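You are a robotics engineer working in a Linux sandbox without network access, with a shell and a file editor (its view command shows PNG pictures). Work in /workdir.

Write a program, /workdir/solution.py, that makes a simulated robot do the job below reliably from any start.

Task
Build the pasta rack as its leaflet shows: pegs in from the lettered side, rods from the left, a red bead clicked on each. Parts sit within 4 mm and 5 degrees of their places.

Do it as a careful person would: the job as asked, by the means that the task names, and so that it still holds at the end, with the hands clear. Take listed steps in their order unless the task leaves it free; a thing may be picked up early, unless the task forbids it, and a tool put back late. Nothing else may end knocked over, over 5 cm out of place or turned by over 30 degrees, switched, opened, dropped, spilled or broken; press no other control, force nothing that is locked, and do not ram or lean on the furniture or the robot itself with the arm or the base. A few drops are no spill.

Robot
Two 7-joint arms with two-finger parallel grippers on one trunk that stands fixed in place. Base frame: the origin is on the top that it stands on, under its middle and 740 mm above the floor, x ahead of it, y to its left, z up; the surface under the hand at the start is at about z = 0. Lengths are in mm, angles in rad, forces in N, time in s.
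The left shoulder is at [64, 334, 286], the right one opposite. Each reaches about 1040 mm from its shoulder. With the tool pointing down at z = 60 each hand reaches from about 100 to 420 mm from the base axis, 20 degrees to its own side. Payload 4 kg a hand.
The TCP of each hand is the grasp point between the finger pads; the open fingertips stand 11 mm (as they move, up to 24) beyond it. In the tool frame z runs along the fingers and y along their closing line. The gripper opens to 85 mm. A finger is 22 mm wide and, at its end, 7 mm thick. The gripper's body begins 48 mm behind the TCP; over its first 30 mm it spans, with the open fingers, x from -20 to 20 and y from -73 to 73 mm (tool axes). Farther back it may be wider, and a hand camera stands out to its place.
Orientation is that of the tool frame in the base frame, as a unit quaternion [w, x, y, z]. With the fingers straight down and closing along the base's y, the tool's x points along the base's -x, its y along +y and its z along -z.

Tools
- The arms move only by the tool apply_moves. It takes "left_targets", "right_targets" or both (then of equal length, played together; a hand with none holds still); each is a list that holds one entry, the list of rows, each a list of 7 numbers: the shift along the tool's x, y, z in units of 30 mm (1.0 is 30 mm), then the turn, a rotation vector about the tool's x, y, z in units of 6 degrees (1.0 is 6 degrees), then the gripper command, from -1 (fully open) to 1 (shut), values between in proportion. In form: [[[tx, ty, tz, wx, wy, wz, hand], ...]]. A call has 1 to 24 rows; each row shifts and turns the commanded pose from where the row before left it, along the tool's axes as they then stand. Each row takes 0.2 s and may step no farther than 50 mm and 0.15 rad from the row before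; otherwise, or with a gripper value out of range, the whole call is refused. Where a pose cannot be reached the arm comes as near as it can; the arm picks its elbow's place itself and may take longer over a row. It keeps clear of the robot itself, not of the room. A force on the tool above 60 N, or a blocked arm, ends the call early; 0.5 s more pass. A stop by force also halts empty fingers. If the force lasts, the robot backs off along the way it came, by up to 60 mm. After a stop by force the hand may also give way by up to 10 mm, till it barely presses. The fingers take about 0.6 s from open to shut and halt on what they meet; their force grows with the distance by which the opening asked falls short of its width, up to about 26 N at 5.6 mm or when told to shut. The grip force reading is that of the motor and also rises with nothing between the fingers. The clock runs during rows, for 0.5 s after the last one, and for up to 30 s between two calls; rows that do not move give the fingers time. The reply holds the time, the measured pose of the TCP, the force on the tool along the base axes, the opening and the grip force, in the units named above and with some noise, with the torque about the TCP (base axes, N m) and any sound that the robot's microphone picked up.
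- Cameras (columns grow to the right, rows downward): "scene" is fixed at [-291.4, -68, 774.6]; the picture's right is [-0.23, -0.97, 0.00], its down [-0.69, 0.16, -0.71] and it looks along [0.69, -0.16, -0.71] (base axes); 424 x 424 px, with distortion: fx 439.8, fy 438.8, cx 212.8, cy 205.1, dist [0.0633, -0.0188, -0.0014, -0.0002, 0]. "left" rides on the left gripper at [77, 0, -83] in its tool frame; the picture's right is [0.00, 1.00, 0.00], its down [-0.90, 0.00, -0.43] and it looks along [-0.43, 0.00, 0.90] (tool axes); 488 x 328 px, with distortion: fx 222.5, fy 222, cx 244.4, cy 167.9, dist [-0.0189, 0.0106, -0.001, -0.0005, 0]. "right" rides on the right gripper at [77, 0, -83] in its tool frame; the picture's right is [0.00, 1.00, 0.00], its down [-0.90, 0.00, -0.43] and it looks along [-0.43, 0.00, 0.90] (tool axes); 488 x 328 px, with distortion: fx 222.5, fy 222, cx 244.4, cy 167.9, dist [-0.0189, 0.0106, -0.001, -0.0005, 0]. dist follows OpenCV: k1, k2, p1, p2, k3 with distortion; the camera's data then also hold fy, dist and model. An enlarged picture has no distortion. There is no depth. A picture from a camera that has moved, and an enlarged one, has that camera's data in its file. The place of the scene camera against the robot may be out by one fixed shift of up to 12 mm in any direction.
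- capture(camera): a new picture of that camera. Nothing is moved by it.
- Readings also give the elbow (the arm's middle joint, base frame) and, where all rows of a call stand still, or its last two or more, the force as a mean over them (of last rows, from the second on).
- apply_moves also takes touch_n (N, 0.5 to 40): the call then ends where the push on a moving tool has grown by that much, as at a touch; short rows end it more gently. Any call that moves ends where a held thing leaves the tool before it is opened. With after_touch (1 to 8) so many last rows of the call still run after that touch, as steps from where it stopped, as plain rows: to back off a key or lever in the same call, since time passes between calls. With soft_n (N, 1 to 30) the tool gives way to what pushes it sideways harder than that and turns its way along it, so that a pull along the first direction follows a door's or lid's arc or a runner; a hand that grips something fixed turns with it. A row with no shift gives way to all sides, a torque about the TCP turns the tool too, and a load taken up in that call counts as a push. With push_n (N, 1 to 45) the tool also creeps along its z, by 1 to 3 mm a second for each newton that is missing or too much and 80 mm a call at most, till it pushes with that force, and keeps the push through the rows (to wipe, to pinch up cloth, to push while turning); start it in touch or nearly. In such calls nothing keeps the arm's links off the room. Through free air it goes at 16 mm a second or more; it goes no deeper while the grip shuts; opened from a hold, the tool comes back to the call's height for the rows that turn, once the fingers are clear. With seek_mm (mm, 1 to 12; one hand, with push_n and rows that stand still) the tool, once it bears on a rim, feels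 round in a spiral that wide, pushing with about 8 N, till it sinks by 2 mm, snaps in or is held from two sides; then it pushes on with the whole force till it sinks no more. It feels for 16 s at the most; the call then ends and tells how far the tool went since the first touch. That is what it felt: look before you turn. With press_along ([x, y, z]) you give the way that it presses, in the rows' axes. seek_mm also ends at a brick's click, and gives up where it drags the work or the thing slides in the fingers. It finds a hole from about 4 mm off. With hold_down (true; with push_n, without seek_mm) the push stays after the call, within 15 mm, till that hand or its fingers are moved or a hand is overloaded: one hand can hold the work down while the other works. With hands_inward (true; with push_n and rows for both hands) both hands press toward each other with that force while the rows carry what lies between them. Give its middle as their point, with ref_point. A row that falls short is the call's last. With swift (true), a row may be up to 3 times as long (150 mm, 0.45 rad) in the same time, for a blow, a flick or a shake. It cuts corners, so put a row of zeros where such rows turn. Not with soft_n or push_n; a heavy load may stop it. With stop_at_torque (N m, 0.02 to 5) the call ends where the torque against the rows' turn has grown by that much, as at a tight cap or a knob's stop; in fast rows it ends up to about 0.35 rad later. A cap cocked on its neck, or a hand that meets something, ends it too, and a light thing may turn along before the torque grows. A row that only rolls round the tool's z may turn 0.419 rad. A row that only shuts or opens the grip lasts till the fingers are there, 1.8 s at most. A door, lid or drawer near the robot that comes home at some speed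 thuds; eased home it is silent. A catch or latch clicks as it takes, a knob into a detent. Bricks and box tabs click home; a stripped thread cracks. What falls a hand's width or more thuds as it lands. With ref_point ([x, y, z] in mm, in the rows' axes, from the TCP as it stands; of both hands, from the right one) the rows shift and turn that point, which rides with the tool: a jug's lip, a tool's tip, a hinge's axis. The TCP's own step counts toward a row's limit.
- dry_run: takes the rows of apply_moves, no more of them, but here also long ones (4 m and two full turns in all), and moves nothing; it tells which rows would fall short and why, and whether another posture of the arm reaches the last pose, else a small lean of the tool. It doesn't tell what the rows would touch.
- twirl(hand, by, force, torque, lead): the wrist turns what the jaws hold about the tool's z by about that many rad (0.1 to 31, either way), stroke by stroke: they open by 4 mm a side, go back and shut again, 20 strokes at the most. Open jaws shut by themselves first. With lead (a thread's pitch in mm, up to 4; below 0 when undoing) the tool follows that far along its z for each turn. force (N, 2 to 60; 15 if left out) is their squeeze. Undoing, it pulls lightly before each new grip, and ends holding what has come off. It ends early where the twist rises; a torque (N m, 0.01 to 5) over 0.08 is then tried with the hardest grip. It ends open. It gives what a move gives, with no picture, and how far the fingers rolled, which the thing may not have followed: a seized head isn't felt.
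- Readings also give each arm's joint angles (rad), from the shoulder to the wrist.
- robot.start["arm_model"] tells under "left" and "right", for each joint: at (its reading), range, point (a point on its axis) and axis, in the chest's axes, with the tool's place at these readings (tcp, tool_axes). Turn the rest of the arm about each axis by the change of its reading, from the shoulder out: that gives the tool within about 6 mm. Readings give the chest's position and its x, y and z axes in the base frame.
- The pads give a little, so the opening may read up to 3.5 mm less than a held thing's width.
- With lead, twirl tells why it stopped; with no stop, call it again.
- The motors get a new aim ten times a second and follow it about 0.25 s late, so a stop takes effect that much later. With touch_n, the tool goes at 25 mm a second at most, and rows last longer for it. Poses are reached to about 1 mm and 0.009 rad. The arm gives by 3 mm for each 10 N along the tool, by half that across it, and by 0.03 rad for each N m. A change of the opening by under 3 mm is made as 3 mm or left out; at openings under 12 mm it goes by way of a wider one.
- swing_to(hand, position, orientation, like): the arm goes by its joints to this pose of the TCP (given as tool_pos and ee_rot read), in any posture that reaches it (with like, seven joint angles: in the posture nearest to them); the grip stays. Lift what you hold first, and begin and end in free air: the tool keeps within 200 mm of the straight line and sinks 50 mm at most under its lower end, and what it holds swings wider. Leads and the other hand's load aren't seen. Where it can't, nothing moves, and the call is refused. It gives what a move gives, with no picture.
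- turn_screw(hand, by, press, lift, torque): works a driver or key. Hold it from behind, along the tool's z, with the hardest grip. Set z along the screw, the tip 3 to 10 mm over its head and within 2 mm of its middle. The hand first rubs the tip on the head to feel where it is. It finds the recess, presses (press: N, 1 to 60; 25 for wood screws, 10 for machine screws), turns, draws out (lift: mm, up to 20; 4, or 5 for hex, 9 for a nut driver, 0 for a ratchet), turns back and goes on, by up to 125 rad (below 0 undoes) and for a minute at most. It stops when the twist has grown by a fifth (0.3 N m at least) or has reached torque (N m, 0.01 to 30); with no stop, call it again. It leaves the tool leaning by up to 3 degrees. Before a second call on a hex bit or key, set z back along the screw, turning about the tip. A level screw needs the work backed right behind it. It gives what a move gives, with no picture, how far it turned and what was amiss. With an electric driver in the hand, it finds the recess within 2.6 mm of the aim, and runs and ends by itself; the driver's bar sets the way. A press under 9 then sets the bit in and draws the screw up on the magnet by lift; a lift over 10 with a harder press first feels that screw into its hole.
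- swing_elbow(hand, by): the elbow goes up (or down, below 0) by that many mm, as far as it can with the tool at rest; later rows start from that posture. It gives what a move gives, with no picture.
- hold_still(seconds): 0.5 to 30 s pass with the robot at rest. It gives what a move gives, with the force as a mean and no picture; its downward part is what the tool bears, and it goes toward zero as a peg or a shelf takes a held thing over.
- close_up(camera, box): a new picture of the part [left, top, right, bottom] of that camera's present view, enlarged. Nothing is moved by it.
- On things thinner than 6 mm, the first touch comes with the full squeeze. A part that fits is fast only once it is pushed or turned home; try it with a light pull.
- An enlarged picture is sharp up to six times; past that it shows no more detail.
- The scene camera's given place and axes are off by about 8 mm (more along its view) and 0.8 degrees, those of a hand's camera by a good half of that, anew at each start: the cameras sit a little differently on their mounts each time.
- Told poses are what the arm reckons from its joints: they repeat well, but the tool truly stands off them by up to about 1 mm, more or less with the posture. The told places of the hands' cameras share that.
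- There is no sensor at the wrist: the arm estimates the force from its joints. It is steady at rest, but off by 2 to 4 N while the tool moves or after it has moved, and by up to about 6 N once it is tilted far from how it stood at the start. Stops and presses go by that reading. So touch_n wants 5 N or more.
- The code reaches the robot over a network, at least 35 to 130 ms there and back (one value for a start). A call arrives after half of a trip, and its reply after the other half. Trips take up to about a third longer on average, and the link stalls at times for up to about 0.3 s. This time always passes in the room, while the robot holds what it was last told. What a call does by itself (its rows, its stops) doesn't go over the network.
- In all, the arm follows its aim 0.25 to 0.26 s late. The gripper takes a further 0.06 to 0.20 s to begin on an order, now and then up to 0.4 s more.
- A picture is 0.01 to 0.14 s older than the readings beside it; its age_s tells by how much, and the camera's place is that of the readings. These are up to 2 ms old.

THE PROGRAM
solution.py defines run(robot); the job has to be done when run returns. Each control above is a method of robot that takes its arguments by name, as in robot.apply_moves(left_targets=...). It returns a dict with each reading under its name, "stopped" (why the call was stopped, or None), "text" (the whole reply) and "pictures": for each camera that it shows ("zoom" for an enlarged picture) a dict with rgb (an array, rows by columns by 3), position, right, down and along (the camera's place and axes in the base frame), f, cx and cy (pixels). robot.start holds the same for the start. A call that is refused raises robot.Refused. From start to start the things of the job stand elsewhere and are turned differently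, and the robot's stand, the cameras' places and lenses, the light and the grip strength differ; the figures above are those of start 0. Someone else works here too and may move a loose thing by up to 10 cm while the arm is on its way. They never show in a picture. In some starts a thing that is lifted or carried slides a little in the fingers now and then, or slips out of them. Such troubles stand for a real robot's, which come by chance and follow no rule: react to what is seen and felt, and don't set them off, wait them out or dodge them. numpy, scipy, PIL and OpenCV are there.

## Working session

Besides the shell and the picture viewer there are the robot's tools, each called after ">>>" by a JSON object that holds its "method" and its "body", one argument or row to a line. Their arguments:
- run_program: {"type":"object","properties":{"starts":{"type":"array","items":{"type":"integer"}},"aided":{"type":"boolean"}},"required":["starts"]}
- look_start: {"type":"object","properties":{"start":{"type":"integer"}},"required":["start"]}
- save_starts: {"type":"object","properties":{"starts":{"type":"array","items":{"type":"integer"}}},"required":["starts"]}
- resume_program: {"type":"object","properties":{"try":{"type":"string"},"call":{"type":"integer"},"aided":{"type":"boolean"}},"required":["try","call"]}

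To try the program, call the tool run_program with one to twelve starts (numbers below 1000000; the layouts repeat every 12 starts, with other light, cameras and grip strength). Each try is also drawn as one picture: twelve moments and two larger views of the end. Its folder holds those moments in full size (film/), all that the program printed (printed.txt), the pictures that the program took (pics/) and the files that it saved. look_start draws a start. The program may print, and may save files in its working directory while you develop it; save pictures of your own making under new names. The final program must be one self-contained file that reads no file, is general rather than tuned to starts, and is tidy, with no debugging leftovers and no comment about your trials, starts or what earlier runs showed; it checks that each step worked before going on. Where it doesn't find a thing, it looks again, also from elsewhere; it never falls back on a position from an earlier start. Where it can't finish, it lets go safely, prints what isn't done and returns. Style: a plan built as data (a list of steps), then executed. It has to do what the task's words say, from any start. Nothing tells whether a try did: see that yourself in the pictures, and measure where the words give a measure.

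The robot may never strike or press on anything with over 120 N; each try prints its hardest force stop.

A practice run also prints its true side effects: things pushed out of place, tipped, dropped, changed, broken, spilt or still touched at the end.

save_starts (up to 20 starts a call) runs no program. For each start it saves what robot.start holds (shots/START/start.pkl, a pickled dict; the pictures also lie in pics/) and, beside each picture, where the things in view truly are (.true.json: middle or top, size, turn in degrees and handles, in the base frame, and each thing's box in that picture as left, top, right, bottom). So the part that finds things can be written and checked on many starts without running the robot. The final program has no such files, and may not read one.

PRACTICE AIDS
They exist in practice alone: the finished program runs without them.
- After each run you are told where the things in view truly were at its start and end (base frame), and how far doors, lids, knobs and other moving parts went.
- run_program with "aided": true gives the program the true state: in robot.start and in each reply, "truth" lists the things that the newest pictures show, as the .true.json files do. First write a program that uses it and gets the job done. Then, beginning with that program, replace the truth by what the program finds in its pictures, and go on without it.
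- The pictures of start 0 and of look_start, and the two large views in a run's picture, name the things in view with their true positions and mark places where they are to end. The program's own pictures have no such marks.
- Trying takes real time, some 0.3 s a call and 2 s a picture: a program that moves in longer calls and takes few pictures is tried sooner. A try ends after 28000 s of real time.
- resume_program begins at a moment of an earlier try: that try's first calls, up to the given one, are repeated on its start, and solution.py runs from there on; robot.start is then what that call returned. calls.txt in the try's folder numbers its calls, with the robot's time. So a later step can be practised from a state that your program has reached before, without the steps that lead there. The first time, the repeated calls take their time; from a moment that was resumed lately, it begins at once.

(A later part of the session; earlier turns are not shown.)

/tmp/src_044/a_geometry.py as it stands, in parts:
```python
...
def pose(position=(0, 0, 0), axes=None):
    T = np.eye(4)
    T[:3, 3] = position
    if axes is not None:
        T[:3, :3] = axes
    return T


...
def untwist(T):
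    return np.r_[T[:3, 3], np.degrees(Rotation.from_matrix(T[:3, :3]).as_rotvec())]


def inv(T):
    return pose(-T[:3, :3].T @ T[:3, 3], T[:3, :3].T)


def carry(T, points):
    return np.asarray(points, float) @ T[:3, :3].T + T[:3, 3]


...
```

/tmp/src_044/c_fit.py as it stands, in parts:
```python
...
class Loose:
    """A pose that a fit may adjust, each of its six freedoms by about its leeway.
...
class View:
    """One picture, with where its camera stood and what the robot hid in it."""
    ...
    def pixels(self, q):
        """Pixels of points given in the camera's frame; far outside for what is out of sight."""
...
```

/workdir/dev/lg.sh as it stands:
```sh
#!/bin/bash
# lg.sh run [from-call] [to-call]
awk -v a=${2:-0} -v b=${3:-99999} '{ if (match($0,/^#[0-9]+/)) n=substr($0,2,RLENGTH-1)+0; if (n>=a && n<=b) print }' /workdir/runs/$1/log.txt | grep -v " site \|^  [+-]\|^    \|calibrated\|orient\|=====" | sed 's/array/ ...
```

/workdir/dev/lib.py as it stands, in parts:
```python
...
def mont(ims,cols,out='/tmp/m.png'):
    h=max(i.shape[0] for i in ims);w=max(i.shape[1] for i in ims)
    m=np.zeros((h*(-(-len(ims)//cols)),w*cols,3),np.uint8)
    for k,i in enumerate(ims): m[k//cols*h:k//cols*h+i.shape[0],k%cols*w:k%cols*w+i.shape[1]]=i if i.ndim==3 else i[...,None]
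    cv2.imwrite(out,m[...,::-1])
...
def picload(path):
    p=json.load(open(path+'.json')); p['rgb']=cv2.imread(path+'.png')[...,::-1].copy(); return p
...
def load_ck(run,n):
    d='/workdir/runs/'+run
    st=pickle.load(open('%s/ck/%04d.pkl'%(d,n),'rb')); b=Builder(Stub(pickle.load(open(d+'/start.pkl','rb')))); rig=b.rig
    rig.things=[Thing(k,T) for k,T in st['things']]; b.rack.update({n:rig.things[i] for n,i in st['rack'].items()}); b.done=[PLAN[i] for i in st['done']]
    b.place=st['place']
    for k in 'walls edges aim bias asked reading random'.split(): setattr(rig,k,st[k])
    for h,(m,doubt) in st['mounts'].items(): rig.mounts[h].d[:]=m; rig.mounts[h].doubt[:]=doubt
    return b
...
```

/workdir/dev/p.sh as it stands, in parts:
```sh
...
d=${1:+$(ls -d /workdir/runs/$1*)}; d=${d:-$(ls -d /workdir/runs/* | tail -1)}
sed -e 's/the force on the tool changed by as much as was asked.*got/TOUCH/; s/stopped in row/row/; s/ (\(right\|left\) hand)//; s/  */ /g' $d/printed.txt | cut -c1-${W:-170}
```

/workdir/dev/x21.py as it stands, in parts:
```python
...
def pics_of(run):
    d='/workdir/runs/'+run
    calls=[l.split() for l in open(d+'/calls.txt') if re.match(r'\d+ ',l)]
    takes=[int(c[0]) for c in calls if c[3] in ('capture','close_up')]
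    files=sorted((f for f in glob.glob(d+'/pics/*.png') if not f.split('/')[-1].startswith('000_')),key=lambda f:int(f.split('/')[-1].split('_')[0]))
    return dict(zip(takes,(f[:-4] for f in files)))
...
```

```bash
cd /workdir; grep -n "STEP bead\|TROUBLE\|fetch bead\| move \|cand" runs/044_start61/log.txt | sed -n '/STEP bead 1/,$p' | sed 's/array//g; s/  */ /g' | cut -c1-170 | head -50; ls runs/044_start61 runs/044_start61/film
```

```text
555:#846 STEP bead 1 click 1220.5
560:#851 fetch bead 1 ('right', 15, ([ 2., -4., 29.]), ([154., 76., 10.]))
585:#895 STEP bead 2 click 1297.0
590:#896 fetch bead 2 ('right', 15, ([ 2., -4., 29.]), ([ 268., -116., 10.]))
596:#910 TROUBLE the right arm was stopped on its way: stopped (right hand): the held thing left the tool; the commanded pose is now the measured one
623:#934 STEP bead 2 click 1346.2
633:#959 fetch bead 2 ('right', 27, ([ 6., -5., 29.]), ([ 134., -102., 10.]))
658:#1006 STEP bead 3 click 1448.5
663:#1007 fetch bead 3 ('right', 27, ([ 7., -3., 29.]), ([ 140., -167., 10.]))
684:#1044 STEP bead 4 click 1498.3
689:#1045 fetch bead 4 ('right', 38, ([ 8., -0., 28.]), ([ 55., -147., 10.]))
695:#1066 TROUBLE the right arm was stopped on its way: stopped (right hand): the held thing left the tool; the commanded pose is now the measured one
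718:#1089 STEP bead 4 click 1557.3
731:#1104 fetch bead 4 ('right', 0, ([15., -0., 12.]), ([ 333., -137., 11.]))
758:#1146 STEP bead 5 click 1636.1
763:#1147 move ('bead', 'left', 0, ([ 119., -124., 11.]), ([ 330., -180., 11.]))
772:#1171 fetch bead 5 ('right', 15, ([17., 0., 16.]), ([ 330., -181., 11.]))
779:#1192 TROUBLE the right arm was stopped on its way: stopped (right hand): the held thing left the tool; the commanded pose is now the measured one
800:#1274 STEP bead 5 click 1834.2
805:#1280 TROUBLE no bead is to be found
829:#1356 STEP bead 5 click 1949.0
834:#1357 TROUBLE no bead is to be found
853:#1420 STEP bead 5 click 2026.4
858:#1421 TROUBLE no bead is to be found
879:#1495 STEP bead 5 click 2130.3
884:#1499 TROUBLE no bead is to be found
905:#1577 STEP bead 5 click 2238.7
910:#1581 TROUBLE no bead is to be found
929:#1666 STEP bead 5 click 2368.4
934:#1671 TROUBLE no bead is to be found
957:#1748 STEP bead 5 click 2483.7
962:#1752 TROUBLE no bead is to be found
runs/044_start61:
calls.txt
ck
film
film.png
log.txt
ov_1006_measure_bead.png
ov_1007_creep_rod.png
ov_1007_measure_rod.png
ov_1014_measure_bead.png
ov_1021_held_bead.png
ov_1026_measure_foot.png
ov_1030_measure_bar.png
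ov_1033_measure_bar.png
ov_1035_held_bead.png
ov_1035_measure_bar.png
ov_1044_measure_bead.png
ov_1045_creep_rod.png
ov_1045_measure_rod.png
ov_1054_measure_bead.png
ov_1061_held_bead.png
ov_1078_measure_foot.png
ov_1079_measure_bead.png
ov_107_measure_bar.png
ov_1080_measure_bead.png
ov_1081_measure_bead.png
ov_1084_creep_rod.png
ov_1084_measure_rod.png
ov_1085_creep_rod.png
ov_1085_measure_rod.png
ov_1086_measure_peg.png
ov_1089_measure_peg.png
ov_1090_creep_rod.png
ov_1090_measure_rod.png
ov_1093_creep_rod.png
ov_1093_measure_rod.png
ov_1101_study2_bead.png
ov_1101_study_bead.png
ov_1109_measure_bead.png
ov_1116_held_bead.png
ov_1122_measure_foot.png
ov_1128_measure_bar.png
ov_1131_measure_bar.png
ov_1133_held_bead.png
ov_1133_measure_bar.png
ov_1146_measure_bead.png
ov_1147_creep_rod.png
ov_1147_measure_rod.png
ov_114_held_bar.png
ov_1156_measure_bead.png
ov_1163_held_bead.png
ov_1171_measure_bead.png
ov_1180_measure_bead.png
ov_1187_held_bead.png
ov_121_measure_bar.png
ov_1255_measure_foot.png
ov_1256_measure_bead.png
ov_1257_measure_bead.png
ov_1260_measure_bead.png
ov_1261_measure_bead.png
ov_1264_creep_rod.png
ov_1264_measure_rod.png
ov_1267_measure_peg.png
ov_1273_measure_peg.png
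ov_1274_measure_peg.png
ov_1280_creep_rod.png
ov_1280_measure_rod.png
ov_128_measure_bar.png
ov_1344_measure_foot.png
ov_1345_measure_bead.png
ov_1346_measure_bead.png
ov_1347_measure_bead.png
ov_1348_measure_bead.png
ov_1349_creep_rod.png
ov_1349_measure_rod.png
ov_1352_creep_rod.png
ov_1352_measure_rod.png
ov_1355_measure_peg.png
ov_1356_measure_peg.png
ov_1357_creep_rod.png
ov_1357_measure_rod.png
ov_135_held_bar.png
ov_1413_measure_foot.png
ov_1414_measure_bead.png
ov_1415_measure_bead.png
ov_1416_measure_bead.png
ov_1417_measure_bead.png
ov_1418_creep_rod.png
ov_1418_measure_rod.png
ov_1419_measure_peg.png
ov_1420_measure_peg.png
ov_1421_creep_rod.png
ov_1421_measure_rod.png
ov_144_measure_bar.png
ov_1481_measure_foot.png
ov_1482_measure_bead.png
ov_1483_measure_bead.png
ov_1484_measure_bead.png
ov_1485_measure_bead.png
ov_1486_creep_rod.png
ov_1486_measure_rod.png
ov_148_measure_foot.png
ov_1490_measure_peg.png
ov_1495_measure_peg.png
ov_1499_creep_rod.png
ov_1499_measure_rod.png
ov_155_held_foot.png
ov_1563_measure_foot.png
ov_1564_measure_bead.png
ov_1565_measure_bead.png
ov_1566_measure_bead.png
ov_1567_measure_bead.png
ov_1568_creep_rod.png
ov_1568_measure_rod.png
ov_1572_measure_peg.png
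ov_1577_measure_peg.png
ov_1581_creep_rod.png
ov_1581_measure_rod.png
ov_162_measure_foot.png
ov_1641_measure_foot.png
ov_1644_measure_bead.png
ov_1645_measure_bead.png
ov_1646_measure_bead.png
ov_1650_measure_bead.png
ov_1651_creep_rod.png
ov_1651_measure_rod.png
ov_1658_measure_peg.png
ov_1666_measure_peg.png
ov_1671_creep_rod.png
ov_1671_measure_rod.png
ov_1734_measure_foot.png
ov_1735_measure_bead.png
ov_1736_measure_bead.png
ov_1737_measure_bead.png
ov_1738_measure_bead.png
ov_1739_creep_rod.png
ov_1739_measure_rod.png
ov_1743_measure_peg.png
ov_1748_measure_peg.png
ov_1752_creep_rod.png
ov_1752_measure_rod.png
ov_186_measure_post.png
ov_193_held_post.png
ov_201_held_post.png
ov_201_measure_foot.png
ov_208_measure_post.png
ov_216_measure_post.png
ov_223_held_post.png
ov_228_held_post.png
ov_228_measure_foot.png
ov_236_measure_post.png
ov_242_measure_peg.png
ov_249_held_peg.png
ov_259_measure_foot.png
ov_271_measure_foot.png
ov_272_held_peg.png
ov_275_measure_foot.png
ov_277_measure_foot.png
ov_279_measure_foot.png
ov_281_measure_foot.png
ov_283_measure_foot.png
ov_284_measure_foot.png
ov_286_measure_foot.png
ov_287_held_peg.png
ov_293_measure_foot.png
ov_295_measure_foot.png
ov_297_measure_foot.png
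ov_299_measure_foot.png
ov_304_measure_peg.png
ov_316_measure_peg.png
ov_323_held_peg.png
ov_328_measure_foot.png
ov_336_measure_foot.png
ov_337_held_peg.png
ov_343_measure_foot.png
ov_345_measure_foot.png
ov_347_measure_foot.png
ov_352_measure_peg.png
ov_365_measure_bar.png
ov_372_held_bar.png
ov_377_measure_post.png
ov_378_held_bar.png
ov_382_held_bar.png
ov_385_measure_bar.png
ov_390_measure_bar.png
ov_397_held_bar.png
ov_401_measure_post.png
ov_402_held_bar.png
ov_409_held_bar.png
ov_412_measure_bar.png
ov_419_measure_rod.png
ov_426_held_rod.png
ov_428_measure_foot.png
ov_430_held_rod.png
ov_430_measure_bar.png
ov_436_measure_bar.png
ov_438_measure_bar.png
ov_440_measure_bar.png
ov_442_measure_bar.png
ov_444_measure_bar.png
ov_451_measure_rod.png
ov_456_measure_rod.png
ov_461_held_rod.png
ov_461_measure_bar.png
ov_465_measure_bar.png
ov_467_measure_bar.png
ov_469_measure_bar.png
ov_474_creep_rod.png
ov_474_measure_rod.png
ov_479_measure_rod.png
ov_486_held_rod.png
ov_488_measure_foot.png
ov_490_held_rod.png
ov_490_measure_bar.png
ov_496_measure_bar.png
ov_498_measure_bar.png
ov_500_measure_bar.png
ov_502_measure_bar.png
ov_504_measure_bar.png
ov_509_measure_rod.png
ov_513_measure_rod.png
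ov_518_held_rod.png
ov_518_measure_bar.png
ov_523_measure_bar.png
ov_525_measure_bar.png
ov_527_measure_bar.png
ov_533_creep_rod.png
ov_533_measure_rod.png
ov_538_measure_rod.png
ov_545_held_rod.png
ov_547_measure_foot.png
ov_549_measure_bar.png
ov_550_held_rod.png
ov_553_measure_bar.png
ov_555_measure_bar.png
ov_557_measure_bar.png
ov_559_measure_bar.png
ov_561_measure_bar.png
ov_563_measure_bar.png
ov_568_measure_rod.png
ov_572_measure_rod.png
ov_577_measure_bar.png
ov_578_held_rod.png
ov_581_measure_bar.png
ov_583_measure_bar.png
ov_585_measure_bar.png
ov_586_measure_foot.png
ov_588_measure_bar.png
ov_589_held_rod.png
ov_593_aside_bar.png
ov_593_aside_rod.png
ov_593_own_rod.png
ov_599_measure_bar.png
ov_601_measure_bar.png
ov_602_measure_foot.png
ov_604_held_rod.png
ov_604_measure_bar.png
ov_610_measure_bar.png
ov_612_measure_bar.png
ov_613_measure_foot.png
ov_615_measure_bar.png
ov_616_held_rod.png
ov_622_measure_bar.png
ov_624_measure_bar.png
ov_626_measure_bar.png
ov_628_measure_bar.png
ov_629_measure_foot.png
ov_631_held_rod.png
ov_631_measure_bar.png
ov_637_measure_bar.png
ov_639_measure_bar.png
ov_640_measure_foot.png
ov_642_measure_bar.png
ov_643_held_rod.png
ov_648_aside_bar.png
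ov_648_aside_rod.png
ov_648_own_rod.png
ov_653_measure_bar.png
ov_655_measure_bar.png
ov_656_measure_foot.png
ov_658_measure_bar.png
ov_659_held_rod.png
ov_664_aside_bar.png
ov_664_aside_rod.png
ov_664_own_rod.png
ov_669_measure_bar.png
ov_671_measure_bar.png
ov_672_measure_foot.png
ov_674_measure_bar.png
ov_675_held_rod.png
ov_678_aside_bar.png
ov_678_aside_rod.png
ov_678_own_rod.png
ov_683_measure_bar.png
ov_685_measure_bar.png
ov_689_measure_foot.png
ov_690_measure_rod.png
ov_691_creep_rod.png
ov_691_measure_rod.png
ov_696_creep_rod.png
ov_696_measure_rod.png
ov_699_measure_peg.png
ov_700_measure_peg.png
ov_704_measure_rod.png
ov_709_held_rod.png
ov_709_measure_bar.png
ov_713_measure_bar.png
ov_715_measure_bar.png
ov_717_measure_bar.png
ov_723_creep_rod.png
ov_723_measure_rod.png
ov_728_measure_rod.png
ov_735_held_rod.png
ov_737_measure_foot.png
ov_739_held_rod.png
ov_739_measure_bar.png
ov_743_measure_bar.png
ov_745_measure_bar.png
ov_747_measure_bar.png
ov_749_measure_bar.png
ov_751_measure_bar.png
ov_756_measure_rod.png
ov_762_measure_rod.png
ov_767_measure_bar.png
ov_768_held_rod.png
ov_774_aside_bar.png
ov_774_aside_rod.png
ov_774_own_rod.png
ov_780_measure_bar.png
ov_782_measure_bar.png
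ov_784_measure_bar.png
ov_789_creep_rod.png
ov_789_measure_rod.png
ov_794_measure_rod.png
ov_801_held_rod.png
ov_803_measure_foot.png
ov_805_held_rod.png
ov_805_measure_bar.png
ov_810_measure_bar.png
ov_812_measure_bar.png
ov_814_measure_bar.png
ov_816_measure_bar.png
ov_818_measure_bar.png
ov_824_measure_rod.png
ov_829_measure_rod.png
ov_834_held_rod.png
ov_834_measure_bar.png
ov_837_measure_bar.png
ov_839_measure_bar.png
ov_841_measure_bar.png
ov_846_creep_rod.png
ov_846_measure_rod.png
ov_851_creep_rod.png
ov_851_measure_rod.png
ov_861_measure_bead.png
ov_868_held_bead.png
ov_874_measure_foot.png
ov_879_measure_bar.png
ov_882_measure_bar.png
ov_884_held_bead.png
ov_884_measure_bar.png
ov_895_measure_bead.png
ov_896_creep_rod.png
ov_896_measure_rod.png
ov_902_measure_bead.png
ov_909_held_bead.png
ov_919_measure_foot.png
ov_922_measure_bead.png
ov_923_creep_rod.png
ov_923_measure_rod.png
ov_924_creep_rod.png
ov_924_measure_rod.png
ov_925_creep_rod.png
ov_925_measure_rod.png
ov_926_creep_rod.png
ov_926_measure_rod.png
ov_930_measure_peg.png
ov_934_measure_peg.png
ov_935_creep_rod.png
ov_935_measure_rod.png
ov_943_study2_bead.png
ov_943_study_bead.png
ov_972_measure_bead.png
ov_979_held_bead.png
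ov_986_measure_foot.png
ov_990_measure_bar.png
ov_993_measure_bar.png
ov_995_held_bead.png
ov_995_measure_bar.png
pics
printed.txt
solution.py
start.pkl

runs/044_start61/film:
00_0s.png
01_52s.png
02_111s.png
03_225s.png
04_395s.png
05_603s.png
06_873s.png
07_1075s.png
08_1325s.png
09_1719s.png
10_2118s.png
11_2494s.png
```

```bash
cd /workdir; W=160 dev/lg.sh 044_start61 1180 1200 | head -12; sed -n 1187,1193p runs/044_start61/calls.txt; python - <<'E'
import json,glob
from PIL import Image
im=Image.open('runs/044_start61/film.png'); print(im.size)
im=Image.open('runs/044_start61/film/11_2494s.png'); print(im.size)
E
cat dev/x21.py | head -30; cat dev/lib.py | head -60
```

```text
#1180 measure bead sup 0.95 0.91 n 80 [ 0.57 1.24 0. 0. 0. -0.03] 
#1181 ground (0, '')
#1184 grip t=1699.2 pos [ 332.5 -175.6 27.8] F [-1.2 -0.6 -0.7] open 21.5 36.2 
#1186 lifted t=1701.8 pos [ 332.5 -176. 98.4] F [-1. -1.5 -2.4] open 21.5 36.2 
#1187 held bead sup 0.97 0.96 n 51 [ 0.54 0.05 0.8 -0. -0.13 0.01] 
#1189 refused right [ 0.15 0.53 -0.49 1.89 -2.01 -0.53 0.31] -> [ 0.27 0.46 -0.18 1.7 -1.31 0.12 0.86] [ 581. -122.2 169.2] [676.11 -3.72 319.76]
#1192 TROUBLE the right arm was stopped on its way: stopped (right hand): the held thing left the tool; the commanded pose is now the measured one
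1187 1701.8 s close_up
1188 1703.5 s swing_to
1189 1706.9 s swing_to
1190 1708.4 s swing_to
1191 1710.2 s swing_to
1192 1712.2 s swing_to
1193 1715.2 s apply_moves
(1280, 1000)
(640, 400)
exec(open('/workdir/dev/lib.py').read())
import re,os
def pics_of(run):
    d='/workdir/runs/'+run
    calls=[l.split() for l in open(d+'/calls.txt') if re.match(r'\d+ ',l)]
    takes=[int(c[0]) for c in calls if c[3] in ('capture','close_up')]
    files=sorted((f for f in glob.glob(d+'/pics/*.png') if not f.split('/')[-1].startswith('000_')),key=lambda f:int(f.split('/')[-1].split('_')[0]))
    return dict(zip(takes,(f[:-4] for f in files)))
def cases(run):
    cks=sorted(int(os.path.basename(f)[:4]) for f in glob.glob('/workdir/runs/%s/ck/*.pkl'%run)); P=pics_of(run); cur=''
    for l in open('/workdir/runs/%s/log.txt'%run):
        m=re.match(r'#(\d+) STEP (.*) [\d.]+$',l)
        if m: cur=m.group(2)
        m=re.match(r'#(\d+) seated (rod \d)',l)
        if m and cur!=m.group(2)+' thread':
            n=int(m.group(1)); ck=min([c for c in cks if c>=n],default=cks[-1])
            yield n,m.group(2),ck,P[n]
def view_for(b,pic,n,ck):
    rig=b.rig; p=picload(pic); out=[]
    for h in HANDS:
        d=np.linalg.norm(rig.eye(h)-p['position'])
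        out.append((d,View(p,rig.mounts[h],h,rig.lens[h],rig.opening(h))))
    out.sort(key=lambda e:e[0])
    return [out[0][1]] if out[0][0]<3 else [o[1] for o in out]
if __name__=='__main__':
  for run in sys.argv[1:]:
    for n,name,ck,pic in cases(run):
        b=load_ck(run,ck)
        if name not in b.rack: continue
        step=[s for s in FITTINGS if s.name==name][-1]; f=b.fitter; rod=b.rack[name]; best=None
import glob,pickle,sys,time,json
for _f in sorted(glob.glob('/workdir/src/*.py')): exec(compile(open(_f).read(),_f,'exec'))
np.set_printoptions(precision=2, suppress=True, linewidth=170)
def draw(sights,sc=2,gamma=1):
    v=sights[0].view
    im=cv2.resize((255*(v.rgb/255.)**gamma).astype(np.uint8),None,fx=sc,fy=sc,interpolation=cv2.INTER_CUBIC)
    for s in sights:
        p,_,_=s.outline()
        for u in v.pixels(carry(s.place(),p)): cv2.circle(im,tuple(int(a) for a in ((u+.5)*sc-.5)*16),16,(0,255,0),-1,cv2.LINE_AA,4)
        if hasattr(s,'target'):
            for u,e in zip(s.target,s.errors()):
                if abs(e)>1: cv2.circle(im,tuple(int(a) for a in ((u+.5)*sc-.5)*16),16,(255,0,255),-1,cv2.LINE_AA,4)
    return im
def mont(ims,cols,out='/tmp/m.png'):
    h=max(i.shape[0] for i in ims);w=max(i.shape[1] for i in ims)
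    m=np.zeros((h*(-(-len(ims)//cols)),w*cols,3),np.uint8)
    for k,i in enumerate(ims): m[k//cols*h:k//cols*h+i.shape[0],k%cols*w:k%cols*w+i.shape[1]]=i if i.ndim==3 else i[...,None]
    cv2.imwrite(out,m[...,::-1])
def dimfit(sights,looses,make,dims,names,reaches=(2,1,1,.7,.7),sig=3):
    """joint fit of poses and dimensions (dev only)"""
    dims=np.array(dims,float)
    for reach in reaches:
        for s in sights: s.shape=make(dims)[s.key]
        fit(sights,looses,(reach,))
        for s in sights: s.match(reach)
        free=[(l,k) for l in looses for k in range(6) if l.leeway[k]>0]
        err=lambda: np.concatenate([s.errors() for s in sights]); e=err(); J=[]
        for l,k in free:
            l.d[k]+=.01;J.append((err()-e)/.01);l.d[k]-=.01
        for k in range(len(dims)):
            d=dims.copy();d[k]+=.002;new=make(d);col=[]
            for s in sights:
                eye=inv(s.place())[:3,3]
                P=np.vstack([new[s.key].marks[:,:3],new[s.key].outline(eye)[0]])
                if not len(s.points): continue
                from scipy.spatial import cKDTree
                idx=cKDTree(P).query(s.points)[1]; old=s.points; e0=s.errors(); ok=np.linalg.norm(P[idx]-old,axis=1)<.01
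                s.points=P[idx]; col.append((s.errors()-e0)/.002*ok); s.points=old
            J.append(np.concatenate(col))
        J=np.array(J).T; lee=np.r_[[l.leeway[k] for l,k in free],[sig]*len(dims)]; now=np.r_[[l.d[k] for l,k in free],np.zeros(len(dims))]
        sc=np.concatenate([np.full(len(s.points),s.scale) for s in sights]);tr=np.concatenate([s.trust for s in sights]); st=np.zeros(len(lee))
        for sh in (1,.6,.4,.3,.25):
            w=tr/(1.5+.6*sc)**2/(1+((e+J@st)/np.maximum(sh*reach*sc,.6))**2)**2
            H=J.T@(J*w[:,None])+np.diag(lee**-2); st=-np.linalg.solve(H,J.T@(w*e)+now/lee**2)
        for (l,k),c in zip(free,st): l.d[k]+=c
        dims+=st[len(free):]
    for s in sights: s.shape=make(dims)[s.key]
    print('support',fit(sights,looses,(.7,)))
    for n,d,s in zip(names,dims,np.sqrt(np.diag(np.linalg.inv(H)))[len(free):]): print('  %s %.2f +- %.2f'%(n,d,s))
    return dims
def vload(d):
    v=View.__new__(View); v.__dict__.update(d); v.mount=Loose(d['mount'],[0]*6); v.slack=Loose(np.eye(4),(0.3,0.3,0.3,.06,.06,.06)); return v
def picload(path):
    p=json.load(open(path+'.json')); p['rgb']=cv2.imread(path+'.png')[...,::-1].copy(); return p
class Shot:
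    Refused=Exception
    def __init__(s,n): s.start=pickle.load(open('/workdir/shots/%d/start.pkl'%n,'rb'))
exec(open('/workdir/dev/notes.py').read())
class Stub:
    Refused=Exception; n=0
```

View /workdir/runs/044_start61/film/11_2494s.png

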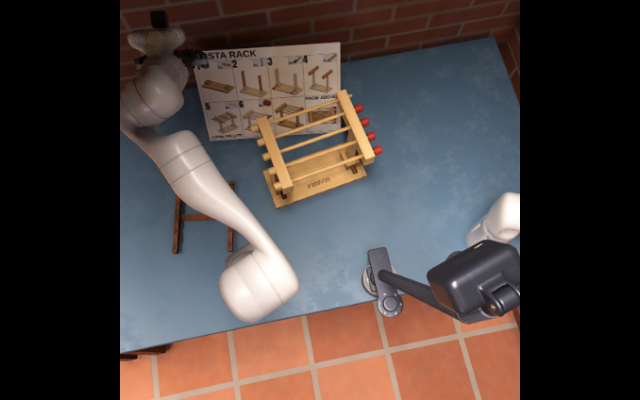

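```bash
cd /workdir; sed -n 60,100p dev/lib.py; cat > /tmp/a.py <<'E'
exec(open('/workdir/dev/x21.py').read().split("if __name__")[0])
run='044_start61'
b=load_ck(run,1274)
for t in b.rig.things:
    if t.kind in('leaflet','foot','rest'): print(t.kind,untwist(t.T).round(1))
L=[t for t in b.rig.things if t.kind=='leaflet'][0]
p=np.array([672,53,14.]); print('in leaflet frame',carry(inv(L.T),p))
P=pics_of(run); ims=[]
for n,f in P.items():
    if n<1192 or n>1500: continue
    pic=picload(f); v=View(pic,Loose(pose(),np.zeros(6)))
    uv=v.pixels(carry(inv(v.camera),p[None]))[0]
    if 10<uv[0]<v.width-10 and 10<uv[1]<v.height-10:
        im=cv2.getRectSubPix(pic['rgb'],(70,70),tuple(map(float,uv))); im=cv2.resize(im,(210,210),interpolation=cv2.INTER_CUBIC)
        cv2.putText(im,str(n),(3,15),0,.5,(255,255,0)); ims.append(im)
print(len(ims)); mont(ims[:24],6)
E
OMP_NUM_THREADS=1 python /tmp/a.py; grep -n "leaflet" src/b_shapes*.py | head
```

```text
    Refused=Exception; n=0
    def __init__(s,start): s.start=start
def load_views(path):
    start,dumps,reading=pickle.load(open(path,'rb')); rig=Rig(Stub(start)); rig.reading=reading; views=[]
    for d in dumps:
        v=vload(d); v.mount=rig.mounts[v.hand]; views.append(v)
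    return rig,views
def chartpic(views,things,z=16):
    sh,w=layer(views,z); im=np.dstack([sh[...,1]*255,sh[...,0]*255,(w>0)*120]).astype(np.uint8); im=cv2.resize(im,None,fx=2,fy=2)
    for t in things:
        for c,h in t.shape.boxes:
            p=carry(t.T,c+h*np.array(list(itertools.product((-1,1),repeat=3))))[:,:2]
            cv2.polylines(im,[cv2.convexHull((((p-CORNER)/CELL+.5)*2)[:,::-1].astype(np.int32))],True,(0,200,0),1)
    return im[::-1,::-1]
def load_world(d,views=True):
    w=pickle.load(open(d+'/world.pkl','rb')); rig,vs=load_views(d+'/views.pkl')
    for h,m in w['mounts'].items(): rig.mounts[h].d[:]=m
    rig.things=[Thing(k,T) for k,T in w['things']]; rig.walls,rig.edges=w['walls'],w['edges']
    return rig,vs
def load_ck(run,n):
    d='/workdir/runs/'+run
    st=pickle.load(open('%s/ck/%04d.pkl'%(d,n),'rb')); b=Builder(Stub(pickle.load(open(d+'/start.pkl','rb')))); rig=b.rig
    rig.things=[Thing(k,T) for k,T in st['things']]; b.rack.update({n:rig.things[i] for n,i in st['rack'].items()}); b.done=[PLAN[i] for i in st['done']]
    b.place=st['place']
    for k in 'walls edges aim bias asked reading random'.split(): setattr(rig,k,st[k])
    for h,(m,doubt) in st['mounts'].items(): rig.mounts[h].d[:]=m; rig.mounts[h].doubt[:]=doubt
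    return b
class Fake:
    """kinematic stand-in for swings"""
    class Refused(Exception): pass
    def __init__(s,rig): s.rig=rig; s.start=rig.robot.start; s.n=0; s.travel=0; rig.robot=s; RIG[0]=None
    def set(s,hand,q):
        r=dict(s.rig.reading,stopped=None,text=''); T=s.rig.arms[hand].tool(np.array(q)[None])[0]; x,y,z,w=Rotation.from_matrix(T[:3,:3]).as_quat()
        s.travel+=np.abs(np.array(q)-s.rig.joints(hand)).max(); r[hand+'_joint angles']=list(q); r[hand+'_tool_pos']=T[:3,3]; r[hand+'_ee_rot']=[w,x,y,z]; s.n+=1; return r
    def swing_to(s,hand,position,orientation,like): return s.set(hand,like)
    def hold_still(s,seconds): return dict(s.rig.reading,stopped=None,text='')
foot [363.3 118.4   0.    0.   -0.  -80.3]
leaflet [610.8 203.7   0.   -0.   -0.  -96.6]
rest [290.7 471.9   0.    0.    0.   81. ]
in leaflet frame [142.65  78.07  14.  ]
22
src/b_shapes2.py:54:def leaflet_shape(width=420, depth=193, height=265, lean=150):
src/b_shapes2.py:69:          "rest": rest_shape(), "leaflet": leaflet_shape(),
```

View /tmp/m.png

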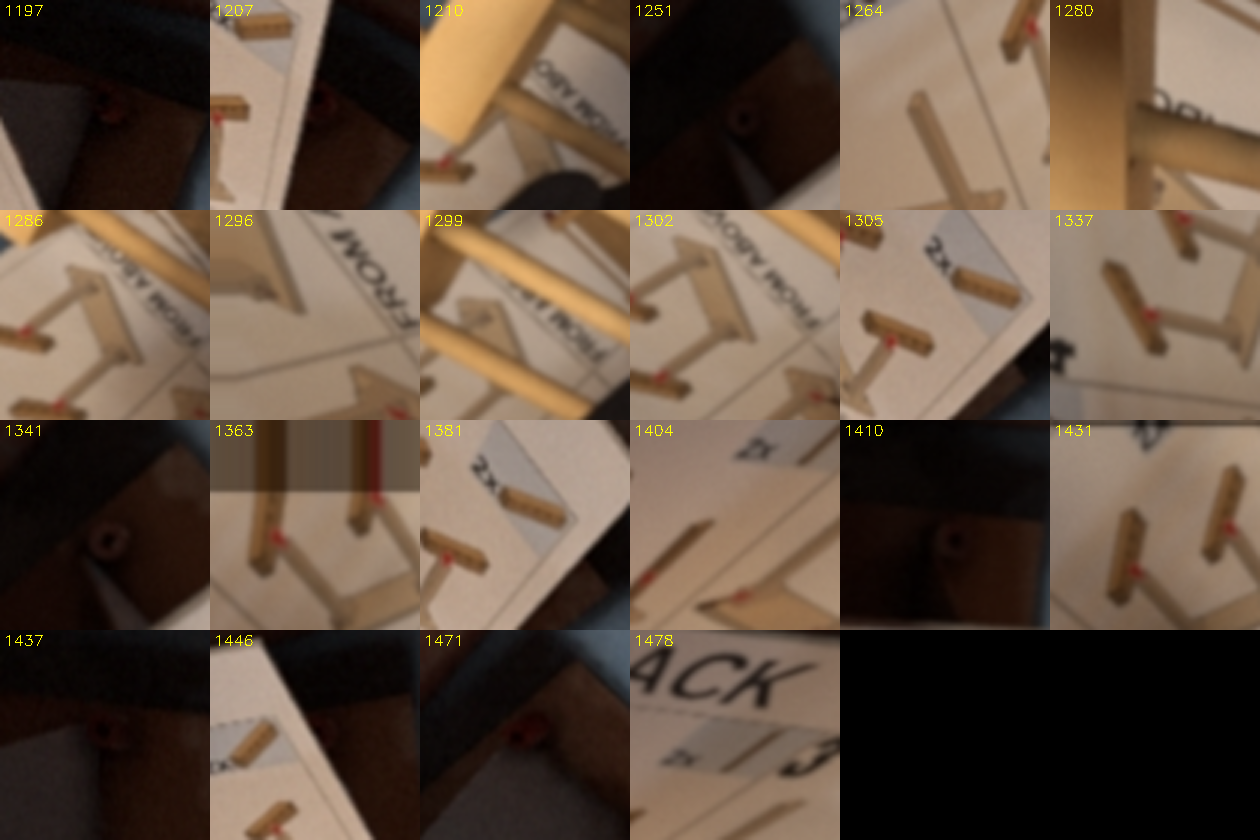

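```bash
cd /workdir; cat src/d_arms.py
```

```text
# ------------------------------------------------------------------ the arms' kinematics and bulk

WRIST = 309.5
LIMIT_MARGIN = 0.12
TRUNK = np.array([(0, 0, 25, 55), (-73, 0, 104, 40), (-35, 0, 98, 34), (0, 0, 65, 45), (35, 0, 98, 33), (62, 0, 98, 33)]
                 + [(20 - 0.22 * z, 0, z, 24 + 0.02 * z) for z in range(110, 1300, 40)], float)
BEHIND_TRUNK = np.array([(-130 - 0.22 * z, 0, z, 150) for z in range(480, 1300, 160)], float)
BERTH, SHOULDER_EASE = 55.0, 5.0


def hand_balls(opening):
    """Balls (x, y, z, radius) in the tool's frame that fill the hand."""
    tip, pad = tip_reach(opening), opening / 2
    outer = np.array([0, 53.5 + 0.11 * opening, -64 - 0.22 * opening])
    knuckle, root = np.array([0, pad + 26, tip - 53]), np.array([0, 13, -78])
    finger = [(x, pad + 3.5, tip - 3.5, 3.8) for x in (-7.5, 0, 7.5)]
    finger += [(x, pad + 6.5, tip - z, 7.2) for x in (-4.5, 4.5) for z in (12, 22, 32)]
    finger += [(*(knuckle + (outer - knuckle) * s), 10.5) for s in (0, 0.25, 0.5, 0.75, 1)]
    finger += [(*(np.array([x, pad + 7.5, tip - 43]) * (1 - s) + s * (root + x * X)), 8)
               for x in (-9, 9) for s in (0, 0.25, 0.5)]
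    finger += [(0, pad + 16, tip - 49, 10), (0, 22, -72, 23), (64, 33, -151, 24), (-40, 12, -100, 23)]
    finger = np.array(finger, float)
    body = [(0, 0, -68, 23), (0, 0, -122, 48), (83, 0, -96, 25), (55, 0, -112, 15), (64, 0, -151, 22)]
    body += [(0, 0, z, 48) for z in (-165, -200, -235, -270)]
    return np.vstack([finger, finger * (1, -1, 1, 1), body])


def spin(axis, angles):
    K = np.cross(np.eye(3), axis)
    return np.eye(3) + np.sin(angles)[:, None, None] * K + (1 - np.cos(angles))[:, None, None] * (K @ K)


class Arm:
    """One arm's kinematics, for many postures at once."""

    def __init__(self, model, chest):
        self.at = np.array(model["at"])
        self.low, self.high = np.array(model["range"]).T
        self.axis = unit(np.array(model["axis"]) @ chest[:3, :3].T)
        self.point = carry(chest, model["point"])
        axes = Rotation.from_matrix(np.array(model["tool_axes"]).T).as_matrix()
        self.home = chest @ pose(model["tcp"], axes)
        self.shoulder = np.r_[self.point[0, :2], self.point[1, 2]]
        self.upper, self.fore = (np.linalg.norm(self.point[k + 2] - self.point[k]) for k in (1, 3))
        turns, _ = self.links(np.zeros((1, 7)))
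        upright = np.array([turns[k][0] @ self.axis[k] for k in range(7)])
        self.sense = np.sign([upright[k, 1 if k % 2 else 2] for k in range(7)])
        self.upright = self.tool(np.zeros((1, 7)))[0, :3, :3]
        self.column = np.array([(*self.shoulder[:2], z, 52) for z in range(20, 240, 35)] + [(*self.shoulder, 70)])

    def links(self, q):
        R, t, turns, shifts = np.eye(3)[None], np.zeros((1, 3)), [], []
        for k in range(7):
            step = spin(self.axis[k], q[:, k] - self.at[k])
            t = t + (R @ (self.point[k] - step @ self.point[k])[..., None])[..., 0]
            R = R @ step
            turns.append(R)
            shifts.append(t)
        return turns, shifts

    def tool(self, q, links=None):
        turns, shifts = links or self.links(q)
        T = np.tile(np.eye(4), (len(q), 1, 1))
        T[:, :3, :3], T[:, :3, 3] = turns[6], shifts[6]
        return T @ self.home

    def solve(self, T, q, rounds=6):
        """The postures nearest to q that put the tool at T, and which of them truly do."""
        for k in range(rounds + 1):
            turns, shifts = links = self.links(q)
            now = self.tool(q, links)
            error = np.hstack([(T[:3, 3] - now[:, :3, 3]) / 300,
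                               0.5 * np.cross(now[:, :3, :3], T[:3, :3], axis=-2).sum(-1)])
            if k == rounds or np.abs(error).max() < 3e-4:
                break
            axes = np.stack([R @ a for R, a in zip(turns, self.axis)], 1)
            points = np.stack([R @ p + t for R, t, p in zip(turns, shifts, self.point)], 1)
            J = np.concatenate([np.cross(axes, now[:, None, :3, 3] - points) / 300, axes], 2)
            pull = np.linalg.solve(J.transpose(0, 2, 1) @ J + 1e-3 * np.eye(6), error[..., None])
            q = q + np.clip((J @ pull)[..., 0], -0.3, 0.3)
        return q, (np.abs(error).max(1) < 3e-3) & (self.room(q) > 0)

    def room(self, q):
        """How far the postures stay from the joints' limits, beyond a margin."""
        return np.minimum(q - self.low, self.high - q).min(-1) - LIMIT_MARGIN

    def stretch(self, T):
        """How awkward the wrist's distance from the shoulder is: 0 at best, 1 at the limits."""
        span = np.linalg.norm(T[..., :3, 3] - WRIST * T[..., :3, 2] - self.shoulder, axis=-1)
        least = np.sqrt(self.upper ** 2 + self.fore ** 2 + 2 * self.upper * self.fore * np.cos(self.high[3] - LIMIT_MARGIN))
        most = self.upper + self.fore - 12
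        return ((2 * span - least - most) / (most - least)) ** 4

    def postures(self, T, swivels=(0, -20, 20, -40, 40, -65, 65)):
        """Postures for a tool pose, with the elbow swung by these angles from its highest place."""
        reach = T[:3, 3] - WRIST * T[:3, 2] - self.shoulder
        span = np.linalg.norm(reach)
        if not abs(self.upper - self.fore) + 20 < span < self.upper + self.fore - 12:
            return np.zeros((0, 7))
        axes = facing(X, reach, Z + 1e-3 * X)[:3, :3]
        ahead = (self.upper ** 2 - self.fore ** 2 + span ** 2) / (2 * span)
        swivel, shoulder, wrist = np.array(list(itertools.product(np.radians(swivels), (1, -1), (1, -1)))).T
        elbow = ahead * axes[:, 2] + np.sqrt(self.upper ** 2 - ahead ** 2) * (
            np.cos(swivel)[:, None] * axes[:, 0] + np.sin(swivel)[:, None] * axes[:, 1])
        R, angles = np.eye(3)[None], []
        for way, sign in ((elbow, shoulder), (reach - elbow, 1), (T[:3, :3] @ self.upright.T[:, 2], wrist)):
            local = (R.transpose(0, 2, 1) @ unit(way)[..., None])[..., 0]
            angles += [np.arctan2(sign * local[:, 1], sign * local[:, 0]), sign * np.arccos(np.clip(local[:, 2], -1, 1))]
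            R = R @ spin(Z, angles[-2]) @ spin(Y, angles[-1])
        rest = R.transpose(0, 2, 1) @ T[:3, :3] @ self.upright.T
        q = np.column_stack(angles + [np.arctan2(rest[:, 1, 0], rest[:, 0, 0])]) * self.sense
        q, good = self.solve(T, q[self.room(q) > -0.1]) if (self.room(q) > -0.1).any() else (q, np.zeros(len(q), bool))
        return q[good]

    def balls(self, q, tool_balls):
        """Centres and radii of the balls that fill the arm's links and what its tool bears."""
        turns, shifts = links = self.links(q)
        shoulder, elbow, wrist = (turns[k] @ self.point[k] + shifts[k] for k in (1, 3, 5))
        limbs = [shoulder + (elbow - shoulder) * s for s in np.linspace(0.15, 1, 7)]
        limbs += [elbow + (wrist - elbow) * s for s in np.linspace(0.2, 1, 6)]
        T = self.tool(q, links)
        borne = tool_balls[:, :3] @ T[:, :3, :3].transpose(0, 2, 1) + T[:, None, :3, 3]
        radii = np.r_[62, 56, 54, 54, 56, 62, 72, 60, 52, 48, 48, 50, 58, tool_balls[:, 3]]
        return np.concatenate([np.stack(limbs, 1), borne], 1), radii


LIMB_BALLS = 13


def box_gaps(box, centres, radii):
    """How far each ball stays from a placed box."""
    beyond = np.abs(carry(box[0], centres)) - box[1]
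    return np.linalg.norm(np.maximum(beyond, 0), axis=-1) + np.minimum(beyond.max(-1), 0) - radii


def ball_gaps(centres, radii, balls):
    """How far each ball stays from the nearest of some others."""
    square = (centres ** 2).sum(-1)[..., None] - 2 * centres @ balls[:, :3].T + (balls[:, :3] ** 2).sum(-1)
    return (np.sqrt(np.maximum(square, 0)) - balls[:, 3]).min(-1, initial=np.inf) - radii


class Space:
    """The room that one arm has among boxes, walls and other balls.

    Its tool bears the hand's balls and the load's; the load may touch the boxes called mates.
    """

    def __init__(self, arm, hand, load, boxes, mates, walls, others):
        self.arm, self.tool_balls, self.walls, self.others = arm, np.vstack([hand, load]), walls, others
        self.bare = LIMB_BALLS + len(hand)
        self.boxes = [(box, np.inf) for box in boxes] + [(box, self.bare) for box in mates]
        self.top = max((box[2][1][2] for box, _ in self.boxes), default=0)

    def surroundings(self, centres, radii, first=0):
        """For each set of balls, its least distance from the table, the walls and the boxes."""
        padded = radii + np.where(radii > 40, 10, 0)
        gaps = centres[..., 2] - radii + np.where(np.arange(len(radii)) + first < self.bare, 0.5, 6)
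        for normal, offset in self.walls:
            gaps = np.minimum(gaps, offset - centres @ normal - padded)
        rows, columns = np.nonzero(centres[..., 2] - padded < self.top + 30)
        near, size, least = centres[rows, columns], padded[columns], gaps[rows, columns]
        if len(near):
            reach = size[:, None] + 30
            lowest, highest = near - reach, near + reach
            bottom, top = lowest.min(0), highest.max(0)
            for box, limit in self.boxes:
                low, high = box[2]
                if (top > low).all() and (bottom < high).all():
                    close = np.nonzero(((highest > low) & (lowest < high)).all(1) & (columns + first < limit))[0]
                    least[close] = np.minimum(least[close], box_gaps(box, near[close], size[close]))
            gaps[rows, columns] = least
        return gaps.min(1)

    def tool_clearance(self, poses):
        """The clearance of the hand and its load alone, at each of the tool's poses."""
        poses = np.array(poses)
        centres = self.tool_balls[:, :3] @ poses[:, :3, :3].transpose(0, 2, 1) + poses[:, None, :3, 3]
        return self.surroundings(centres, self.tool_balls[:, 3], LIMB_BALLS)

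    def gaps(self, q):
        """For each posture, its distance from the things and from its own arm, and that from the rest of the robot."""
        centres, radii = self.arm.balls(q, self.tool_balls)
        own = np.linalg.norm(centres[:, LIMB_BALLS:, None] - centres[:, None, :8], axis=-1) - radii[:8]
        near = np.min([self.surroundings(centres, radii), (own.min(2) - radii[LIMB_BALLS:]).min(1),
                       ball_gaps(centres[:, 8:], radii[8:], self.arm.column).min(1) - 8], 0)
        others = ball_gaps(centres, radii, self.others) - 14
        others[:, :2] *= SHOULDER_EASE
        return np.column_stack([near, others.min(1)])

    def clearance(self, q):
        return np.minimum(self.gaps(q).min(1), 30)

    def hop(self, start, goal, longest):
        """The next posture on the way to goal: a swing may not dip far, and must be short near the rest of the robot."""
        for count in range(int(np.abs(goal - start).max() / longest) + 1, 50):
            q = np.linspace(start, start + (goal - start) / count, 9)
            tool, limbs = self.arm.tool(q)[:, 2, 3], self.arm.balls(q, NO_BALLS)[0][:, 6:, 2].min(1)
            ends = min(tool[0], tool[-1])
            roomy = np.abs(q[-1] - start).max() < 0.12 or self.gaps(q)[:, 1].min() > BERTH - 10
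            if roomy and tool.min() > ends - 25 and limbs.min() > min(ends + 5, limbs[0] - 30):
                break
        return goal if count == 1 else q[-1]

    def follow(self, poses, starts=None):
        """Postures along straight moves through the poses: (postures, step, joint), and a cost for each."""
        path = [poses[0]]
        for a, b in zip(poses, poses[1:]):
            far, angle = apart(a, b)
            count = int(max(far / 25, angle / 8)) + 1
            path += [glide(a, b, (k + 1) / count) for k in range(count)]
        q = self.arm.postures(poses[0]) if starts is None else starts
        trail, least = q[:, None][:, :0], np.full(len(q), np.inf)
        for T in path:
            if not len(q):
                break
            new, good = self.arm.solve(T, q)
            least = np.minimum(least, self.clearance(new))
            good &= (least > 0) & (np.abs(new - q).max(1) < 0.5)
            trail, q, least = np.concatenate([trail, new[:, None]], 1)[good], new[good], least[good]
        if not len(q):
            return trail, least
        strain = np.maximum(0.35 - self.arm.room(trail).min(1), 0) * 4
        strain += np.maximum(0.3 - np.abs(trail[..., 5]).min(1), 0) * 4 + np.maximum(0.6 - trail[..., 3].min(1), 0) * 4
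        return trail, strain + np.maximum(12 - least, 0) * 0.15 + np.abs(trail[:, -1] - trail[:, 0]).max(1) * 0.5

    def route(self, start, goal, random, margins=(22, BERTH), known=None):
        """Postures from start to goal with clear straight swings between them, or None."""
        ends = np.array([start, goal])
        spare = np.minimum(self.gaps(ends) - 1.5, margins)

        def clear(a, b):
            q = np.linspace(a, b, int(np.abs(b - a).max() / 0.035) + 2)
            away = np.abs(q[:, None] - ends).max(2, keepdims=True)
            needed = np.minimum((spare + 60 * np.maximum(away - 0.05, 0)).min(1), margins)
            return all((self.gaps(q[k::4]) >= needed[k::4]).all() for k in (2, 0, 1, 3) if len(q) > k)

        for way in ([start, goal], known):
            if way and all(clear(a, b) for a, b in zip(way, way[1:])):
                return way
        trees = [[[start]], [[goal]]]
        low, high = self.arm.low + LIMIT_MARGIN, self.arm.high - LIMIT_MARGIN
        for attempt in range(700):
            mine, theirs = trees[attempt % 2], trees[1 - attempt % 2]
            aim = np.clip(start + (goal - start) * random.random() + random.normal(0, 0.25 + attempt / 400, 7), low, high)
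            trail = min(mine, key=lambda t: np.linalg.norm(t[-1] - aim))
            new = trail[-1] + (aim - trail[-1]) * min(1, 0.6 / np.linalg.norm(aim - trail[-1]))
            if clear(trail[-1], new):
                mine.append(trail + [new])
                link = min(theirs, key=lambda t: np.linalg.norm(t[-1] - new))
                if clear(new, link[-1]):
                    way = (trail + [new] + link[::-1])[::1 if attempt % 2 == 0 else -1]
                    return shorten(way, clear, random)
        return None


def glide(A, B, share):
    """The pose part of the way along a straight, evenly turning move."""
    return pose(A[:3, 3] + (B[:3, 3] - A[:3, 3]) * share, between(A, B, share)[:3, :3])


def shorten(way, clear, random):
    for _ in range(12):
        k = 0
        while k < len(way) - 2:
            if clear(way[k], way[k + 2]):
                del way[k + 1]
            else:
                k += 1
        if len(way) > 2:
            k = random.integers(1, len(way) - 1)
            new = way[k] + (way[k - 1] + way[k + 1] - 2 * way[k]) * 0.2
            if clear(way[k - 1], new) and clear(new, way[k + 1]):
                way[k] = new
    return way


def placed_boxes(shape, T, margin=0.0):
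    """A shape's boxes as the clearance test wants them."""
    boxes = []
    for centre, half in shape.boxes:
        frame, extent = T @ pose(centre), np.abs(T[:3, :3]) @ (half + margin)
        boxes.append((inv(frame), half + margin, (frame[:3, 3] - extent, frame[:3, 3] + extent)))
    return boxes


def boxes_of(things):
    return [box for thing in things for box in placed_boxes(thing.shape, thing.T)]


def filling_balls(load):
    """Balls that fill a load: a thing and its pose in the tool's frame."""
    balls = [np.zeros((0, 4))]
    for centre, half in load[0].shape.boxes if load else ():
        radius = min(half.min(), 15)
        spacing = max(radius, 8) * (1 if np.median(half) < 40 else 2.5)
        axes = [np.linspace(radius - h, h - radius, int(np.ceil((h - radius) / spacing)) + 1) for h in half]
        points = carry(load[1], centre + np.array(list(itertools.product(*axes))))
        balls.append(np.column_stack([points, np.full(len(points), radius)]))
    return np.vstack(balls)
```

```bash
cd /workdir; for d in runs/04[0-4]_*; do grep -H "slipped\|left the tool" $d/printed.txt | sed 's/runs\///; s/\/printed.txt//; s/: the .* arm was stopped.*/ (swing)/; s/: a part slipped.*/ (rows)/' ; done | tr '\n' ';'; echo; ls -d runs/04[0-4]_* | wc -l; for d in runs/04[0-4]_*; do echo -n "$(basename $d):$(grep -c . $d/printed.txt)/$(grep -c 'is built' $d/printed.txt) "; done
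```

```text
041_start1:foot (rows);041_start1:right post (rows);041_start1:left peg (rows);041_start1:left peg (rows);041_start10:right peg (rows);041_start10:right peg (rows);041_start10:right peg (rows);041_start10:bead 2 (rows);041_start10:bead 2 (rows);041_start10:bead 5 (rows);041_start10:bead 5 (rows);041_start3:left cross bar (rows);041_start3:left cross bar (rows);041_start3:bead 1 (rows);041_start3:bead 5 (swing);041_start3:bead 5 (rows);041_start5:foot (rows);041_start5:rod 2 (rows);041_start5:rod 5 (rows);041_start6:left post (rows);041_start6:left post (swing);041_start6:right cross bar (rows);041_start6:bead 2 (swing);041_start6:bead 2 (rows);041_start6:bead 3 (rows);041_start6:bead 3 (rows);041_start6:bead 4 (rows);041_start6:bead 4 (rows);041_start8:rod 2 (rows);042_start52:foot (swing);042_start52:left cross bar (rows);042_start52:bead 2 (rows);042_start53:right cross bar (swing);042_start53:right cross bar (swing);044_start60:right cross bar (rows);044_start61:bead 2 (swing);044_start61:bead 4 (swing);044_start61:bead 5 (swing);044_start62:right cross bar (swing);044_start62:bead 3 (rows);044_start64:right post (swing);044_start66:foot (swing);044_start66:foot (swing);044_start66:foot (rows);044_start66:left post (swing);
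37
040_start42:18/0 041_start1:12/0 041_start10:11/1 041_start3:8/1 041_start5:5/1 041_start6:20/0 041_start8:12/0 042_start48:13/0 042_start49:14/0 042_start50:3/1 042_start51:15/0 042_start52:6/1 042_start53:5/1 042_start54:3/1 042_start55:3/1 042_start56:5/1 042_start57:12/0 042_start58:2/1 042_start59:11/0 043_start48:5/1 043_start49:3/1 043_start50:2/1 043_start51:2/1 043_start57:3/1 043_start59:10/0 044_start60:12/0 044_start61:13/0 044_start62:5/1 044_start63:2/1 044_start64:4/1 044_start65:12/0 044_start66:6/1 044_start67:3/1 044_start68:11/0 044_start69:5/1 044_start70:4/1 044_start71:2/1 
```

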